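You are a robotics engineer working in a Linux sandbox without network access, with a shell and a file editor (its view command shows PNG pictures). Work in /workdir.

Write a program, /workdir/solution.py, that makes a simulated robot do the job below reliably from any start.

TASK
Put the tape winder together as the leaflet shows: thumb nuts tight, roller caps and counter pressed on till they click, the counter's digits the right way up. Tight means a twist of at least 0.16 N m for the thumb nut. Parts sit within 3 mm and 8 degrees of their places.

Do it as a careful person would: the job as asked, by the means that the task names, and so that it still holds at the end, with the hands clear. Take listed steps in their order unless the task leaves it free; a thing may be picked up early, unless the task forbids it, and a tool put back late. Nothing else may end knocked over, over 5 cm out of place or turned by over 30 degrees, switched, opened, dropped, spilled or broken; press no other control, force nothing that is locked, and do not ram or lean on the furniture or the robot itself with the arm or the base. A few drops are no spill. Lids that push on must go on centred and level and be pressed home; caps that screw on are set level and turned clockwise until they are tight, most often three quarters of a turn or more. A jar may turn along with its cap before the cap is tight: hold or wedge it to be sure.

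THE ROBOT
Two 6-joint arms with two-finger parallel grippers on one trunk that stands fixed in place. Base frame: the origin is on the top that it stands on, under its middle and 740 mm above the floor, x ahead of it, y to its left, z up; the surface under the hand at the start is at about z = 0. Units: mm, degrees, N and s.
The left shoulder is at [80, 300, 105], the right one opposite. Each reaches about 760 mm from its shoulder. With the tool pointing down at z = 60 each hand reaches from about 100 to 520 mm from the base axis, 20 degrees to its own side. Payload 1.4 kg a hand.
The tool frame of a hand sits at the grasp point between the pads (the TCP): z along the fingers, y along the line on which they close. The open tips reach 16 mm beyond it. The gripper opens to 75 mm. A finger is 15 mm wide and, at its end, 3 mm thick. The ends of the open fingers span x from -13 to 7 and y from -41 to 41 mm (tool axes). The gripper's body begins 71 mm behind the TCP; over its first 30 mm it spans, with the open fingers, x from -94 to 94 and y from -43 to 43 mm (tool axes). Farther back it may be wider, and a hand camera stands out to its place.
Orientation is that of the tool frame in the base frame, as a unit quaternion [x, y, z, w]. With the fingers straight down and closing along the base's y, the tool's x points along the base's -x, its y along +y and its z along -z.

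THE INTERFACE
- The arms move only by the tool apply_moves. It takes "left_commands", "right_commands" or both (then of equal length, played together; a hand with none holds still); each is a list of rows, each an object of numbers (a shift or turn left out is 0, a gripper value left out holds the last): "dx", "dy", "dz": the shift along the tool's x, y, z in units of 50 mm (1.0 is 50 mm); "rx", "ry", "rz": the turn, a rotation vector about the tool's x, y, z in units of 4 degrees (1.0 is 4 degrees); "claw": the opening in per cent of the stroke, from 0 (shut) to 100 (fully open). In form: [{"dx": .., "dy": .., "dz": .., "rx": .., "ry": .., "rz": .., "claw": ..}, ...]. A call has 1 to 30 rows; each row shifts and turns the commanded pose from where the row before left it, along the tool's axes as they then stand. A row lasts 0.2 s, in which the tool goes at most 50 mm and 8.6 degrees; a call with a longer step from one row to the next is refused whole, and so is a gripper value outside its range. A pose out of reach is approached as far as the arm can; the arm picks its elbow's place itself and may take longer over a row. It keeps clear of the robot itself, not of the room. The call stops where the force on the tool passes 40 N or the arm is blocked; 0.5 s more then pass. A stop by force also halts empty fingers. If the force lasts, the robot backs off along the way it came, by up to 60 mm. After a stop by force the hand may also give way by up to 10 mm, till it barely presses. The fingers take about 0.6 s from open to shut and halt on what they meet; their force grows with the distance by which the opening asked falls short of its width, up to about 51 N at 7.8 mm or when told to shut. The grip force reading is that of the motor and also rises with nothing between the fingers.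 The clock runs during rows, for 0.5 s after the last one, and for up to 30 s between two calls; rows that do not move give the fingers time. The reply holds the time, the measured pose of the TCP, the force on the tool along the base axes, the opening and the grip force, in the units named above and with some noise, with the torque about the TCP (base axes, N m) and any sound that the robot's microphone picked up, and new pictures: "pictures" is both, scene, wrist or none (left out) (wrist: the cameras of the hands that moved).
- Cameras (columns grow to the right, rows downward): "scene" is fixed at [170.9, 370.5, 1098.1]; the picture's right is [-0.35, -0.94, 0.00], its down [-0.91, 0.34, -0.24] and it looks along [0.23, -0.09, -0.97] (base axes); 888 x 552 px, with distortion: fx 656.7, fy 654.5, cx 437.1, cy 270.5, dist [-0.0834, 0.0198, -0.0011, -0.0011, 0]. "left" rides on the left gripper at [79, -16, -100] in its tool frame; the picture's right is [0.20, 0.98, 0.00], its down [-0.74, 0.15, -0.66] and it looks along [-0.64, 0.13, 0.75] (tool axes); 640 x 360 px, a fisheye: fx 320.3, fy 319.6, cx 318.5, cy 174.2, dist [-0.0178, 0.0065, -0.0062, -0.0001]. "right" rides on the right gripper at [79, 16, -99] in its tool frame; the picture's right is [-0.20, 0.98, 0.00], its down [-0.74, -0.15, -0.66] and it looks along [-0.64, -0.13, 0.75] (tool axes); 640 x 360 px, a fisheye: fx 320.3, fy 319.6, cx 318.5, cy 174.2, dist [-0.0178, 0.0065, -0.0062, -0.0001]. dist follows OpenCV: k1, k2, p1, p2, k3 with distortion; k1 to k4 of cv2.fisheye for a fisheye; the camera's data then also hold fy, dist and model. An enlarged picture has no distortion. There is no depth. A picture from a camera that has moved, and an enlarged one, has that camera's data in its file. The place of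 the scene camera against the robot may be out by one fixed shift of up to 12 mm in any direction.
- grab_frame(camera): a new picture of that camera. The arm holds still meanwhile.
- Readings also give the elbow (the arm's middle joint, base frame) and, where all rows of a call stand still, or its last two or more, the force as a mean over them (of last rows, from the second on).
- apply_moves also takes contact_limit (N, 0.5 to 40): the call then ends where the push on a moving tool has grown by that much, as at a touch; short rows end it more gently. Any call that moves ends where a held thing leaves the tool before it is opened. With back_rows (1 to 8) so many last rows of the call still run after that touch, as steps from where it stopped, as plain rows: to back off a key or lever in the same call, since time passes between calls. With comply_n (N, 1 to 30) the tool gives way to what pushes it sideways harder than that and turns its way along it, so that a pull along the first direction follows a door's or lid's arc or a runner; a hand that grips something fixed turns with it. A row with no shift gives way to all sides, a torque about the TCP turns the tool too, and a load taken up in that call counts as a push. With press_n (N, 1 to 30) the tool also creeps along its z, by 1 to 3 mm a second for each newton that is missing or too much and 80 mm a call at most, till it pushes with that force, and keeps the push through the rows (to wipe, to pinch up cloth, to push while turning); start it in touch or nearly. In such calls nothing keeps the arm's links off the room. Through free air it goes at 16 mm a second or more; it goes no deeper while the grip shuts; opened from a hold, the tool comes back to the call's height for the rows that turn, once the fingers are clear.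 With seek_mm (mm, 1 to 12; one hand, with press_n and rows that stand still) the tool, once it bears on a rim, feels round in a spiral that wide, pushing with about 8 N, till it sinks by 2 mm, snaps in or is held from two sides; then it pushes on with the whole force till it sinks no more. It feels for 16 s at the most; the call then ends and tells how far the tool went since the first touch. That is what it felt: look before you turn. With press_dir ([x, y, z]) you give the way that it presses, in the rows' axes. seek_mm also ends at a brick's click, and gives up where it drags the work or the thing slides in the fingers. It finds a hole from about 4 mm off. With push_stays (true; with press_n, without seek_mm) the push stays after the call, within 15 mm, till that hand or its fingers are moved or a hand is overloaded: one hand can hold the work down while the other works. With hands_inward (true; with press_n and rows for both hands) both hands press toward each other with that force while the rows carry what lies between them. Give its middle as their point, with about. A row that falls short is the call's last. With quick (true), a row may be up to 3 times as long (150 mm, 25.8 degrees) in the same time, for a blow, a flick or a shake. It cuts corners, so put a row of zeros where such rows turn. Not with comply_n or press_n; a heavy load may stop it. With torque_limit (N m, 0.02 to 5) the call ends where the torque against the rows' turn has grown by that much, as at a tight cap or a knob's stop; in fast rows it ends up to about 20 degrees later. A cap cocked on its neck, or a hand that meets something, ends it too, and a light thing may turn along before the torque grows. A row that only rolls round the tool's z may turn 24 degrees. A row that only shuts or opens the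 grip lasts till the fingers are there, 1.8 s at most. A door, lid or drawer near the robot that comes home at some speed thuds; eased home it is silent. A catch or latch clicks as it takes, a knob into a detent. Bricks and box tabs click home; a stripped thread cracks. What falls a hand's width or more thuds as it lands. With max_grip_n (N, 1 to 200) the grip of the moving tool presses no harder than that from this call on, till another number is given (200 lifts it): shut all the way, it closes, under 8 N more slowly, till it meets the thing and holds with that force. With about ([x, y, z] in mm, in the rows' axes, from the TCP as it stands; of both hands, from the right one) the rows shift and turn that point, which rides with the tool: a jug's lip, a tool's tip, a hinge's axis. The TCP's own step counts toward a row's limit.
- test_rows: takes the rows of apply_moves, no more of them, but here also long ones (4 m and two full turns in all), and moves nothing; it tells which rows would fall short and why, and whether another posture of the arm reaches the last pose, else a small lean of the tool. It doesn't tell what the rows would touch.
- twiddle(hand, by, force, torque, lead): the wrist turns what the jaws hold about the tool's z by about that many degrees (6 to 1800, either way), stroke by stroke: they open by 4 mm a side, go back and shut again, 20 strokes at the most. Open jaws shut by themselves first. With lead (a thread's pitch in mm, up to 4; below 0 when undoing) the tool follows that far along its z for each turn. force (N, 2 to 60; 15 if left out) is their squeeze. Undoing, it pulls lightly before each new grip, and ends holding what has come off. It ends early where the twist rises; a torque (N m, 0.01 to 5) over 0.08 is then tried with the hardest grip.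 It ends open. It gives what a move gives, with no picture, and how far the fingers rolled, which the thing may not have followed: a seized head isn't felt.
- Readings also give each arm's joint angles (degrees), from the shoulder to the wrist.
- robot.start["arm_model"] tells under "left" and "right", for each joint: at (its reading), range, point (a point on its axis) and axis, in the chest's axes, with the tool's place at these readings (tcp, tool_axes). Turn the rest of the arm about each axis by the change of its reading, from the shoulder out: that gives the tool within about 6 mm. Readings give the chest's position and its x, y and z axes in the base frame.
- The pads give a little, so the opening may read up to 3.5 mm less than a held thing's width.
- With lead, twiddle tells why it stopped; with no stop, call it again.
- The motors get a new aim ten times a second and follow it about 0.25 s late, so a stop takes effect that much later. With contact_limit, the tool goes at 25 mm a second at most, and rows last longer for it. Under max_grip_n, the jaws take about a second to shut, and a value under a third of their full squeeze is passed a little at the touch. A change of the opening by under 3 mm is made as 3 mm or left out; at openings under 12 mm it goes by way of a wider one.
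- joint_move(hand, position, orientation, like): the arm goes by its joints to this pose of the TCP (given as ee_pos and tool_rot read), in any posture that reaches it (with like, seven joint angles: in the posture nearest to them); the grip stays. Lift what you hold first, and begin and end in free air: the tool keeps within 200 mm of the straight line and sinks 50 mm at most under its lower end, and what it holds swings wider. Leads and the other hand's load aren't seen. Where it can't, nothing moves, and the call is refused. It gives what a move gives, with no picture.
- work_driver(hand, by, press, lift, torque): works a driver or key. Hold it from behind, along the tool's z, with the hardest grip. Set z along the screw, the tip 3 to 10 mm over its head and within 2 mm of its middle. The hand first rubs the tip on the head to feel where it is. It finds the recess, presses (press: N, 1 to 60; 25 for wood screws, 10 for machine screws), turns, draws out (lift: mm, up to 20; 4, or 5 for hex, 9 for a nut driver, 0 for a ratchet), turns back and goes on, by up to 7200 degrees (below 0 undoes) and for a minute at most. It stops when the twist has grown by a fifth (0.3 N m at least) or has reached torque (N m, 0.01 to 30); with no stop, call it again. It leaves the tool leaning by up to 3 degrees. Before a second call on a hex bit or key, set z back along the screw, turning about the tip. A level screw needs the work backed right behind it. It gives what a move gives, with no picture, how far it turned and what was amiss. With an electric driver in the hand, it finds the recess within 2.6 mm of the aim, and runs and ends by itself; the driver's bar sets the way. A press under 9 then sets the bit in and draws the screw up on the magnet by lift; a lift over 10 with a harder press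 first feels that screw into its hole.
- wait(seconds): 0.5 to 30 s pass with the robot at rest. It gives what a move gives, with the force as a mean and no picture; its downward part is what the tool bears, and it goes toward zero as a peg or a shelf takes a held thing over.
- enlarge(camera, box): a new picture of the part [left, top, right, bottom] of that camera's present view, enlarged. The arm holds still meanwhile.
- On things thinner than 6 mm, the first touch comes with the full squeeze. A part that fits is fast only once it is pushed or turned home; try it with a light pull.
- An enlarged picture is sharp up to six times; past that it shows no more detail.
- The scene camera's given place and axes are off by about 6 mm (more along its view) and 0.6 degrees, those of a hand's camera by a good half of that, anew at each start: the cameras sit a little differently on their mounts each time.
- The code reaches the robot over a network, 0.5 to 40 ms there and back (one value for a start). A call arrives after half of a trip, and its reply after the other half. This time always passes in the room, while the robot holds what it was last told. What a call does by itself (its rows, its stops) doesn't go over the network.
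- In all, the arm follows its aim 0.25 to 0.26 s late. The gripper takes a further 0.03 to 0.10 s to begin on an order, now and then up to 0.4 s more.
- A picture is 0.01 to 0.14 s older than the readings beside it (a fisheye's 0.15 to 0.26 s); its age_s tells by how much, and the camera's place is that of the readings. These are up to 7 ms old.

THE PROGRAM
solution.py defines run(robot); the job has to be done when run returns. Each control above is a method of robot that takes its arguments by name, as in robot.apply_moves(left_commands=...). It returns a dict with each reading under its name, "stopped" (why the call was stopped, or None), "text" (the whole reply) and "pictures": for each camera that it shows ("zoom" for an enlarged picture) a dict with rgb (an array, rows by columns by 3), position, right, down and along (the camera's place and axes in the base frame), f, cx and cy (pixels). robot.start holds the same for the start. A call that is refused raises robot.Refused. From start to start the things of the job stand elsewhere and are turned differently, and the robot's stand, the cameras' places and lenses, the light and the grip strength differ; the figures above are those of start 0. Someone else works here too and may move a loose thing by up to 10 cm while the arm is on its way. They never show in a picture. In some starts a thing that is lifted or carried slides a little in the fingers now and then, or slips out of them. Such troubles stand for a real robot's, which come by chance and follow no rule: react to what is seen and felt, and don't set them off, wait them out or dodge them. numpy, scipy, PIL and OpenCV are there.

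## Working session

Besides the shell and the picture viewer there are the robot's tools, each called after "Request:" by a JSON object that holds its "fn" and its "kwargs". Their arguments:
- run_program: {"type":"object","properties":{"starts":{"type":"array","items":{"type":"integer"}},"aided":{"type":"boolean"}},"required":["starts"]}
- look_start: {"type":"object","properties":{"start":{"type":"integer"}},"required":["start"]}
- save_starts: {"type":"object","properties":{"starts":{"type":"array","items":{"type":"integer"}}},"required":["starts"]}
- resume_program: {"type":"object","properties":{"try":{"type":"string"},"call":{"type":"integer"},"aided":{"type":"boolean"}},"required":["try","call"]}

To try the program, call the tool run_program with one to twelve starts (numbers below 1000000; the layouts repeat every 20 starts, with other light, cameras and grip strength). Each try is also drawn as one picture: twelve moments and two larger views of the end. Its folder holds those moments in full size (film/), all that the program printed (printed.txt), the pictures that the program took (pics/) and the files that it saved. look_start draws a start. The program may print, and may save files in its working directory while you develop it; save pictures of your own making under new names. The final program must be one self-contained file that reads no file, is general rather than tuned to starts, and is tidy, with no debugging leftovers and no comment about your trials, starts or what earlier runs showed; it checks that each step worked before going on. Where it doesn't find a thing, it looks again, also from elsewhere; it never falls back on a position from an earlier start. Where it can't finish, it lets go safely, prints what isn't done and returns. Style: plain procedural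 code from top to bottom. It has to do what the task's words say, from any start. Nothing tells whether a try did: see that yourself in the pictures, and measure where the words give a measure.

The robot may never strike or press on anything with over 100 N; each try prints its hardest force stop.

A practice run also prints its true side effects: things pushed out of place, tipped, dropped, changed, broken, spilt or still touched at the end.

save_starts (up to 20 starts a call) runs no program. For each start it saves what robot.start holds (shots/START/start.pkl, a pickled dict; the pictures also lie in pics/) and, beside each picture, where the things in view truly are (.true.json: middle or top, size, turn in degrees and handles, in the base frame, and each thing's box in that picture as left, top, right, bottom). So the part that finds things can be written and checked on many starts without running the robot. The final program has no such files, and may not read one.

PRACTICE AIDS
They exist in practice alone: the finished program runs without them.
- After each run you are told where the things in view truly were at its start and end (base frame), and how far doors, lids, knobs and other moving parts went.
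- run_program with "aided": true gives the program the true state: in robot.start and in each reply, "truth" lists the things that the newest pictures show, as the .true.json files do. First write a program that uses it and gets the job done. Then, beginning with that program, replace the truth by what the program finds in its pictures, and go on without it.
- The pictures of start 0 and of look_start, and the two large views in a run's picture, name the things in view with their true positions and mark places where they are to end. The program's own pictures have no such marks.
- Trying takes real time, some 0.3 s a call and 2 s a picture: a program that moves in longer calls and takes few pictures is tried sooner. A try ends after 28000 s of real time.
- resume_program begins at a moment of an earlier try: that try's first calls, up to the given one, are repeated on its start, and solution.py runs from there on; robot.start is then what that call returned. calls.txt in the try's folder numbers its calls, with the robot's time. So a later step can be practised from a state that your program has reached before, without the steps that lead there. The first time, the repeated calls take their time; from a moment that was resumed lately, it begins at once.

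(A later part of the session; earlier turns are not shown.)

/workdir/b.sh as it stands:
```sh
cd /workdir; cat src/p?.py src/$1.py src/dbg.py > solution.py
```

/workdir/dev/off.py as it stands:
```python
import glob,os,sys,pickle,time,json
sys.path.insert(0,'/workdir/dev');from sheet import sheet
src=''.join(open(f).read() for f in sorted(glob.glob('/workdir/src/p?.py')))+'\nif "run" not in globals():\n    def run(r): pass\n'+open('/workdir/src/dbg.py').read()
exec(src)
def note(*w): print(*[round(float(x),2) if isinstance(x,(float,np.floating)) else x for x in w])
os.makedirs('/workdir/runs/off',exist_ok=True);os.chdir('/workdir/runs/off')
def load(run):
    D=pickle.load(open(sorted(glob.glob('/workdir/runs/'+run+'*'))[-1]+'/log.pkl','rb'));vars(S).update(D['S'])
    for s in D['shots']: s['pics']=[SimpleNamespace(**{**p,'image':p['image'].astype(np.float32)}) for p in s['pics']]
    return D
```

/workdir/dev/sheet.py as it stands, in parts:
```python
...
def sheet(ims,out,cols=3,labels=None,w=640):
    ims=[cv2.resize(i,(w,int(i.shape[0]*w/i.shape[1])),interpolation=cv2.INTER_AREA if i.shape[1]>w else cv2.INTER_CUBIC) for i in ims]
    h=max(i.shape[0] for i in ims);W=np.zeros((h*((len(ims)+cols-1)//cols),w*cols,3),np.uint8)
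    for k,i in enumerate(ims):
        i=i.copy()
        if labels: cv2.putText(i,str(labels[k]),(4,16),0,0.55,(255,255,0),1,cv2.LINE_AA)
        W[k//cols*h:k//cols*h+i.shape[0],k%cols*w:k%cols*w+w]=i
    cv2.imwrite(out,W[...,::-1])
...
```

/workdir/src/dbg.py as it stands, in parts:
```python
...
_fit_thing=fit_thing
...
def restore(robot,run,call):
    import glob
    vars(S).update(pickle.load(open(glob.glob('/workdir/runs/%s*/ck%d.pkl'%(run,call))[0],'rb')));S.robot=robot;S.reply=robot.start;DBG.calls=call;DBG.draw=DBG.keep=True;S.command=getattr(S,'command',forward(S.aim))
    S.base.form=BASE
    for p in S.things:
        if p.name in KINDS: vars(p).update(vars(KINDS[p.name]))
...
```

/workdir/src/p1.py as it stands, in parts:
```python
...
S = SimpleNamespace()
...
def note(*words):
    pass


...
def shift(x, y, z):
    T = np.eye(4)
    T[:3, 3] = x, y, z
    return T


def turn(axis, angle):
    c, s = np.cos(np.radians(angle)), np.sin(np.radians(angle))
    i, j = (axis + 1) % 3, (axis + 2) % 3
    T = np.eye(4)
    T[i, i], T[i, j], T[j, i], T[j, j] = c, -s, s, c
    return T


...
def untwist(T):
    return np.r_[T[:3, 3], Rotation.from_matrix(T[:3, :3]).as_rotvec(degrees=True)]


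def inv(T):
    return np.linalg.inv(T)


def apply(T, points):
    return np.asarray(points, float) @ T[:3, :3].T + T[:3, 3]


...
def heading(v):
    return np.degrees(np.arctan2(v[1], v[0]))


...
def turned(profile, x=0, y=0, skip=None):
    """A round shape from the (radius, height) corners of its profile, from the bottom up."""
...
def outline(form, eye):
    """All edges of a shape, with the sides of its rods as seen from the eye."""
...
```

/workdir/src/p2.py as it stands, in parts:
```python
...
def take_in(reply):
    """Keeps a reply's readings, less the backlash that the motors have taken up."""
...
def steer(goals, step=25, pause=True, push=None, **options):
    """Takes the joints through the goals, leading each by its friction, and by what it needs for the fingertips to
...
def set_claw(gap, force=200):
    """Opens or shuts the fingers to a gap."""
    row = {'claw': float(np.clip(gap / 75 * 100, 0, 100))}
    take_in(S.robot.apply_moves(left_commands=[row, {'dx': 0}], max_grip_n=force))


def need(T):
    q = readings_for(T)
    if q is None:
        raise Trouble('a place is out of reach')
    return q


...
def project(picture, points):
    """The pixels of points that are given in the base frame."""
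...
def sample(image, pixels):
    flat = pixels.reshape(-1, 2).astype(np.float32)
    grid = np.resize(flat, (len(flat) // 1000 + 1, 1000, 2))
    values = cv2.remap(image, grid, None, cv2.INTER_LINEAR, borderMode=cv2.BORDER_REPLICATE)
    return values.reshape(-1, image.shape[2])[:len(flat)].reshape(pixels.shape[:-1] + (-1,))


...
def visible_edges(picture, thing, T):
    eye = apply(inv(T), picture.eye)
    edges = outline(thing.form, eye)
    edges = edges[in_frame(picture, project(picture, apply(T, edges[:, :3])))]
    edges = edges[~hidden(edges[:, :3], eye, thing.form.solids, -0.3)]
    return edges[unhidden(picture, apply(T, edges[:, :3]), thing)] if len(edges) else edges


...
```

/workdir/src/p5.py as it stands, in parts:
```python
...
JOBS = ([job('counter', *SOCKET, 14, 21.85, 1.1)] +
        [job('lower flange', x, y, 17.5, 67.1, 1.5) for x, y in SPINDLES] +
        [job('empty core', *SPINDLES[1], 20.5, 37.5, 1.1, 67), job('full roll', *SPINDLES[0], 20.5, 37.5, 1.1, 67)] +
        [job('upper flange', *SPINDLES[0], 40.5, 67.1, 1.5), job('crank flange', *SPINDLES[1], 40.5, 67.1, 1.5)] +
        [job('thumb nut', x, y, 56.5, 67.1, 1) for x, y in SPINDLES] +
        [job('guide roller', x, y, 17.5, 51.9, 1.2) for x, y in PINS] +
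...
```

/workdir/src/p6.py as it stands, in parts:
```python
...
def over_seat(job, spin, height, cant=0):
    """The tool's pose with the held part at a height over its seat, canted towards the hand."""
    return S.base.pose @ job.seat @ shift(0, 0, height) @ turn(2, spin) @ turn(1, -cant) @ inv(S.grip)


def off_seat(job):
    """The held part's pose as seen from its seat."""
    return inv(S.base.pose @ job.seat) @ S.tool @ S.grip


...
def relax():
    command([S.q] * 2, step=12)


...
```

```bash
cd /workdir && ./L 028 | tail -42
```

```text
[379] turned [-0.53  2.09  3.35  0.22  0.1  75.03] [-3.4, 0.1, 1.2] [0.0, -0.04, 0.09] [-0.24  1.4   0.11  1.13 -0.57 -0.64] 710.7
[383] CHECKPOINT 
[384] turned [-0.18  2.13  2.69  0.26  0.13 74.84] [-3.7, -0.1, 1.3] [0.01, -0.19, 0.1] [-0.27  1.51 -0.13  1.25 -0.59 -0.49] 727.1
[388] CHECKPOINT 
[389] turned [ 0.09  1.82  2.32  0.31  0.14 74.91] [-3.6, -0.6, 0.8] [0.0, -0.09, 0.03] [-0.24  1.7  -0.42  1.41 -0.59 -0.56] 743.2
[392] seen [ 0.02  0.25  3.01 -0.01 -0.18 75.08]
[393] truth [([501.0, 284.0, 49.0], -88.0), ([501.0, 284.0, 69.0], -79.0), ([178.0, -33.0, 13.0], 135.0)]
[396] CHECKPOINT 
[397] turned [-0.19  0.92  1.54  0.25  0.25 75.1 ] [-7.0, -1.0, -0.1] [0.03, 0.01, 0.03] [-0.2   1.78 -0.65  1.55 -0.73 -0.67] 759.5
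[401] CHECKPOINT 
[402] turned [-0.08  1.98  1.54  0.32  0.16 75.01] [-6.1, 0.3, 0.6] [0.01, -0.06, 0.06] [-0.3   1.66 -0.35  1.46 -0.63 -0.67] 775.4
[406] CHECKPOINT 
[407] turned [-0.66  0.62  1.26  0.19 -0.04 75.1 ] [-4.3, -0.4, 0.8] [0.03, -0.11, 0.07] [-0.02  1.59 -0.2   1.17 -0.45 -0.52] 791.3
[410] seen [ 0.02  0.12  1.9   0.09 -0.13 75.04]
[411] truth [([501.0, 284.0, 49.0], -88.0), ([501.0, 284.0, 68.0], -79.0), ([178.0, -33.0, 13.0], 135.0)]
[414] CHECKPOINT 
[415]    >> apply_moves {'torque_limit': 0.25} | stopped in row 14 (left hand): the torque grew by the amount asked; the commanded pose is now the measured one
[415] STOP the arm was stopped: stopped in row 14 (left hand): the torque grew by the amount asked; the commanded pose is now the measured one [ -1.19   2.14   2.12   0.68   0.05 138.03] [0.5, 0.4, -0.5] [-0.03, 0.06, -0
[417] seen [ -0.2    0.08   1.83  -0.02  -0.03 138.1 ]
[418] truth [([501.0, 284.0, 49.0], -88.0), ([501.0, 284.0, 67.0], -136.0), ([178.0, -33.0, 13.0], 135.0)]
[418] CHECKPOINT 
[418] real s 811.33 sim t 806.0
```

```bash
cd /workdir && cat > src/t9.py <<'E'
def tr():
    r=S.robot.grab_frame(camera='left')
    return [(t['centre'][2],t['yaw']) for t in r.get('truth',[]) if 'nut' in t['name'] and t['centre'][2]>40]
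def run(robot):
    restore(robot,'028_start4',418)
    job=JOBS[7];part=S.held
    h=off_seat(job)[2,3];spin=138
    for grip in (12,8,20,30,50):
        set_claw(0,grip);note('grip',grip,S.reply['left_finger_force'])
        for k in range(5):
            spin-=2
            steer([need(over_seat(job,spin,h))],step=25,pause=False,push=(0,0,-2))
            take_in(S.robot.wait(seconds=.5))
            note(spin,untwist(off_seat(job))[5],S.reply['left_wrist_torque'],(S.aim-S.q)[5],tr() if k in(1,4) else '')
        relax();spin=untwist(off_seat(job))[5]
E
sh b.sh t9
```

```text
(no output)
```

Request:
{"fn": "resume_program", "kwargs": {"try": "028_start4", "call": 418, "aided": true}}

```text
start 4: the program ran to its end; ended at 865 s after 70 calls; force stops 0; side effects: winder nut is still touched; picture: runs/029_start4/film.png
truly, at the start (base frame, mm): winder base middle [423.0, 244.0, 34.0], turned -140.0 degrees; lower flange middle [742.0, 410.0, 14.0], turned -135.0 degrees; lower flange middle [658.0, 325.0, 14.0], turned -135.0 degrees; full roll middle [666.0, 503.0, 14.0], turned -135.0 degrees; upper flange middle [339.0, 7.0, 12.0], turned -135.0 degrees; empty core middle [612.0, 449.0, 14.0], turned -135.0 degrees; crank flange middle [255.0, -78.0, 12.0], turned -135.0 degrees; guide roller middle [296.0, 85.0, 16.0], turned -135.0 degrees; guide roller middle [257.0, 47.0, 16.0], turned -135.0 degrees; guide roller middle [219.0, 8.0, 16.0], turned -135.0 degrees; thumb nut middle [134.0, 11.0, 13.0], turned 135.0 degrees; thumb nut middle [178.0, -33.0, 13.0], turned 135.0 degrees; roller cap middle [252.0, 129.0, 11.0], turned 135.0 degrees; roller cap middle [214.0, 91.0, 11.0], turned 135.0 degrees; roller cap middle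 [175.0, 52.0, 11.0], turned 135.0 degrees; counter middle [560.0, 397.0, 23.0], turned -135.0 degrees
truly, at the end (base frame, mm): winder base middle [423.0, 244.0, 34.0], turned -140.0 degrees; lower flange middle [370.0, 173.0, 28.0], turned -161.0 degrees; lower flange middle [501.0, 284.0, 28.0], turned -157.0 degrees; full roll middle [500.0, 284.0, 31.0], turned -149.0 degrees; upper flange middle [501.0, 284.0, 49.0], turned -88.0 degrees; empty core middle [370.0, 173.0, 31.0], turned -169.0 degrees; crank flange middle [370.0, 173.0, 49.0], turned -93.0 degrees; guide roller middle [296.0, 85.0, 16.0], turned -135.0 degrees; guide roller middle [257.0, 47.0, 16.0], turned -135.0 degrees; guide roller middle [219.0, 8.0, 16.0], turned -135.0 degrees; thumb nut middle [501.0, 284.0, 67.0], turned -144.0 degrees; thumb nut middle [178.0, -33.0, 13.0], turned 135.0 degrees; roller cap middle [252.0, 129.0, 11.0], turned 135.0 degrees; roller cap middle [214.0, 91.0, 11.0], turned 135.0 degrees; roller cap middle [175.0, 52.0, 11.0], turned 135.0 degrees; counter middle [442.0, 221.0, 33.0], turned -139.0 degrees
```

```bash
cd /workdir && ./L 029 | tail -42; grep STOP runs/028*/log.txt | cut -c 150-400
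```

```text
[419] grip 12 12.5
[421] 136 137.39 [0.05, 0.07, 0.19] -1.65 
[424] 134 135.83 [0.14, 0.01, 0.22] -2.03 [(67.0, -137.0)]
[426] 132 133.87 [0.02, 0.05, 0.28] -2.13 
[428] 130 131.71 [-0.07, -0.04, 0.28] -1.91 
[431] 128 129.75 [0.18, -0.12, 0.21] -1.98 [(67.0, -137.0)]
[433] grip 8 6.7
[435] 128.1 129.05 [0.01, 0.0, 0.2] -1.26 
[438] 126.1 127.44 [-0.03, -0.02, 0.14] -1.58 [(67.0, -137.0)]
[440] 124.1 125.43 [-0.02, -0.07, 0.18] -1.59 
[442] 122.1 123.15 [0.1, -0.11, 0.16] -1.29 
[445] 120.1 121.22 [0.03, -0.11, 0.15] -1.38 [(67.0, -137.0)]
[447] grip 20 16.1
[449] 119.46 120.59 [0.0, -0.02, 0.17] -1.43 
[452] 117.46 118.92 [0.02, -0.06, 0.18] -1.7 [(67.0, -137.0)]
[454] 115.46 116.28 [0.01, -0.12, 0.1] -1.12 
[456] 113.46 114.41 [0.06, 0.01, 0.16] -1.27 
[459] 111.46 112.43 [-0.06, -0.02, 0.12] -1.23 [(67.0, -137.0)]
[461] grip 30 26.8
[463] 110.62 111.46 [0.01, 0.0, 0.09] -1.16 
[466] 108.62 109.69 [-0.14, -0.08, 0.12] -1.32 [(67.0, -137.0)]
[468] 106.62 108.3 [-0.02, -0.06, 0.22] -1.93 
[470] 104.62 106.35 [-0.2, -0.01, 0.27] -1.99 
[473] 102.62 104.62 [-0.11, -0.01, 0.28] -2.24 [(67.0, -141.0)]
[475] grip 50 45.4
[477] 102.84 104.3 [-0.14, 0.04, 0.18] -1.73 
[480] 100.84 102.77 [-0.05, 0.05, 0.29] -2.15 [(67.0, -143.0)]
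[482] 98.84 101.56 [0.02, -0.08, 0.36] -2.96 
[484] 96.84 100.44 [-0.21, 0.04, 0.56] -3.82 
[487] 94.84 98.83 [0.11, -0.28, 0.68] -4.19 [(67.0, -144.0)]
[488] real s 541.06 sim t 865.0
9   2.14   2.12   0.68   0.05 138.03] [0.5, 0.4, -0.5] [-0.03, 0.06, -0.06]
```

```bash
cd /workdir && cat > dev/knob.py <<'E'
exec(open('/workdir/dev/off.py').read())
D=load('024_start4');ims=[]
sh=[s for s in D['shots'] if s['name']=='crank flange']
print([(s['call'],round(s['share'],2),s['held']) for s in sh])
S.things=[];S.held=None
for s in (sh[0],sh[1],sh[2],sh[-1]):
    p=s['pics'][0];T=s['T']
    a=np.arange(360)
    pts=np.c_[36*np.cos(np.radians(a)),36*np.sin(np.radians(a)),np.full(360,16)]
    br=sample(p.image,project(p,apply(T,pts)))[:,0]
    from scipy.ndimage import uniform_filter1d
    y=uniform_filter1d(br,15,mode='wrap').argmin();T=T@turn(2,y);print('yaw',heading(T[:3,0]))
    k=SimpleNamespace(form=turned([(5,3),(5,16)],36,0),name='k')
    img=p.image.astype(np.uint8).copy()
    for u in project(p,apply(T,outline(k.form,apply(inv(T),p.eye))[:,:3])): cv2.circle(img,tuple(np.round(u).astype(int).tolist()),1,(0,255,0),-1)
    ims.append(img)
sheet(ims,'/workdir/pics/s.png',2,None,600)
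E
python3 dev/knob.py; grep -o '"name": "crank[^}]*' shots/0/pics/*scene.true.json | head -2; python3 - <<'E'
import json,glob
for s in range(20):
    t=json.load(open(glob.glob('/workdir/shots/%d/pics/*scene.true.json'%s)[0]))
    t=t if isinstance(t,list) else t.get('things',t)
    print(s,[(x['name'][:5],x['yaw']) for x in t if x['name'] in('winder base','crank flange','counter')],sorted(set(x['name'] for x in t)-{'winder base','crank flange','counter','lower flange','upper flange','full roll','empty core','thumb nut','guide roller','roller cap'}),len(t))
E
```

```text
[(233, np.float64(0.9), False), (235, np.float64(0.87), False), (241, np.float64(0.88), True), (245, np.float64(0.77), True), (248, np.float64(0.79), True), (254, np.float64(0.83), True)]
yaw -153.04571369312495
yaw -155.04655710212108
yaw -154.95411356897347
yaw -114.39319109272944
"name": "crank flange", "centre": [290.0, -42.0, 12.0], "size": [90.0, 90.0, 16.0], "yaw": -135.0, "tilt": 0, "foot_top_z": [4.0, 20.0], "box": [612, 260, 665, 312]
0 [('winde', -131.0), ('crank', -135.0), ('count', -135.0)] [] 16
1 [('winde', -131.0), ('crank', -135.0), ('count', -135.0)] [] 16
2 [('winde', -138.0), ('crank', -135.0), ('count', -135.0)] [] 16
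3 [('winde', -133.0), ('crank', -135.0), ('count', -135.0)] [] 16
4 [('winde', -140.0), ('crank', -135.0), ('count', -135.0)] [] 16
5 [('winde', -134.0), ('crank', -135.0), ('count', -135.0)] [] 16
6 [('winde', -135.0), ('crank', -135.0), ('count', -135.0)] [] 16
7 [('winde', -136.0), ('crank', -135.0), ('count', -135.0)] [] 16
8 [('winde', -141.0), ('crank', -135.0), ('count', -135.0)] [] 16
9 [('winde', -138.0), ('crank', -135.0), ('count', -135.0)] [] 16
10 [('winde', -135.0), ('crank', -137.0), ('count', -135.0)] [] 16
11 [('winde', -133.0), ('crank', -135.0), ('count', -135.0)] [] 16
12 [('winde', -134.0), ('crank', -135.0), ('count', -135.0)] [] 16
13 [('winde', -133.0), ('crank', -138.0), ('count', -135.0)] [] 16
14 [('winde', -128.0), ('crank', -135.0), ('count', -135.0)] [] 16
15 [('winde', -133.0), ('crank', -135.0), ('count', -135.0)] [] 16
16 [('winde', -135.0), ('crank', -135.0), ('count', -135.0)] [] 16
17 [('winde', -131.0), ('crank', -140.0), ('count', -135.0)] [] 16
18 [('winde', -137.0), ('crank', -135.0), ('count', -135.0)] [] 16
19 [('winde', -136.0), ('crank', -135.0), ('count', -135.0)] [] 16
```

View /workdir/pics/s.png

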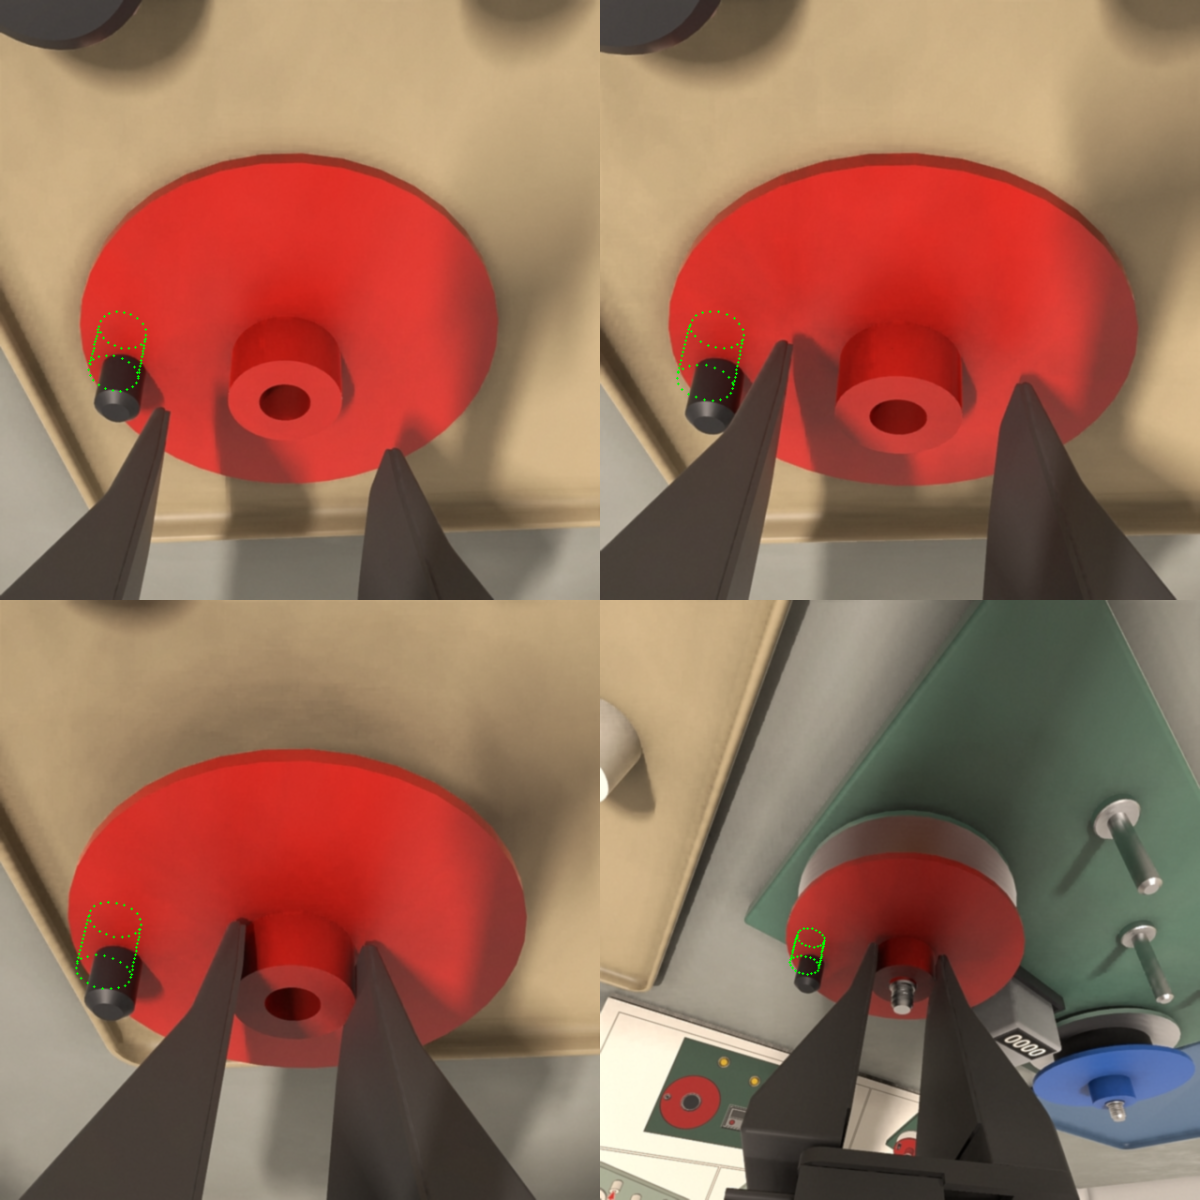

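```bash
cd /workdir && cat > dev/knob.py <<'E'
exec(open('/workdir/dev/off.py').read())
D=load('024_start4');ims=[]
sh=[s for s in D['shots'] if s['name']=='crank flange']
S.things=[];S.held=None
for s in (sh[0],sh[1]):
    p=s['pics'][0];T=shift(*s['T'][:3,3])@turn(2,-135)
    k=SimpleNamespace(form=turned([(4,3),(4,14.5),(2.5,16)],0,0),name='k')
    K,share=_fit_thing(p,k,T@shift(36,0,0),(3,3,.3,.01,.01,.01),3);print(untwist(inv(T)@K),share)
    img=p.image.astype(np.uint8).copy();u0=project(p,apply(K,(0,0,9))).astype(int)
    img=cv2.resize(img[u0[1]-70:u0[1]+70,u0[0]-70:u0[0]+70],None,fx=4,fy=4,interpolation=cv2.INTER_CUBIC)
    for u in project(p,apply(K,visible_edges(p,k,K)[:,:3])): cv2.circle(img,tuple(np.round((u-u0+70.5)*4-.5).astype(int).tolist()),2,(0,255,0),-1)
    ims.append(img)
sheet(ims,'/workdir/pics/s.png',2,None,450)
E
python3 dev/knob.py
```

```text
[37.93 -0.06  0.03 -0.   -0.   -0.  ] 0.375
[37.88 -0.22  0.02 -0.   -0.   -0.  ] 0.5106382978723404
```

View /workdir/pics/s.png

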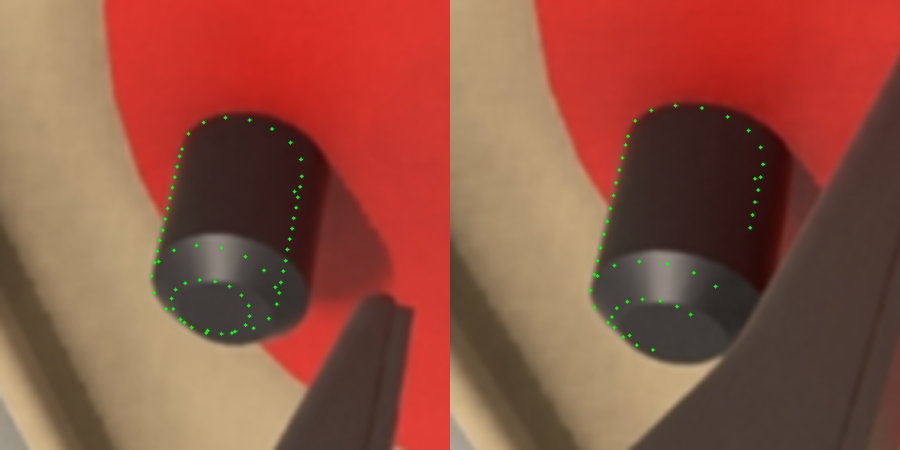

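```bash
cd /workdir && cat > dev/leaf.py <<'E'
exec(open('/workdir/dev/off.py').read())
c=pickle.load(open('/workdir/shots/0/start.pkl','rb'))['pictures']['scene']
K=np.array([[c['f'],0,c['cx']],[0,c['fy'],c['cy']],[0,0,1]]);R=np.c_[c['right'],c['down'],c['along']];o=np.array(c['position'])
def ray(u): return R@np.r_[cv2.undistortPoints(np.array([[u]],float),K,np.array(c['dist']))[0,0],1]
B=inv(shift(438,298,0)@turn(2,-131))
P=[o-ray(u)*o[2]/ray(u)[2] for u in((365,121),(585,211))];print(apply(B,P))
e=(P[1]-P[0]);e/=np.linalg.norm(e);r=ray((656,60));t=(P[1]-o)@e/(r@e);print(apply(B,o+t*r))
ims=[]
for s in (1,5,8,10,13,14,17,19):
    ims.append(pickle.load(open('/workdir/shots/%d/start.pkl'%s,'rb'))['pictures']['scene']['rgb'][:330,250:760])
sheet(ims,'/workdir/pics/s.png',4,None,400)
E
python3 dev/leaf.py
```

```text
[[-198.5   231.16    0.  ]
 [ 232.72  203.98    0.  ]]
[245.19 401.64 199.84]
```

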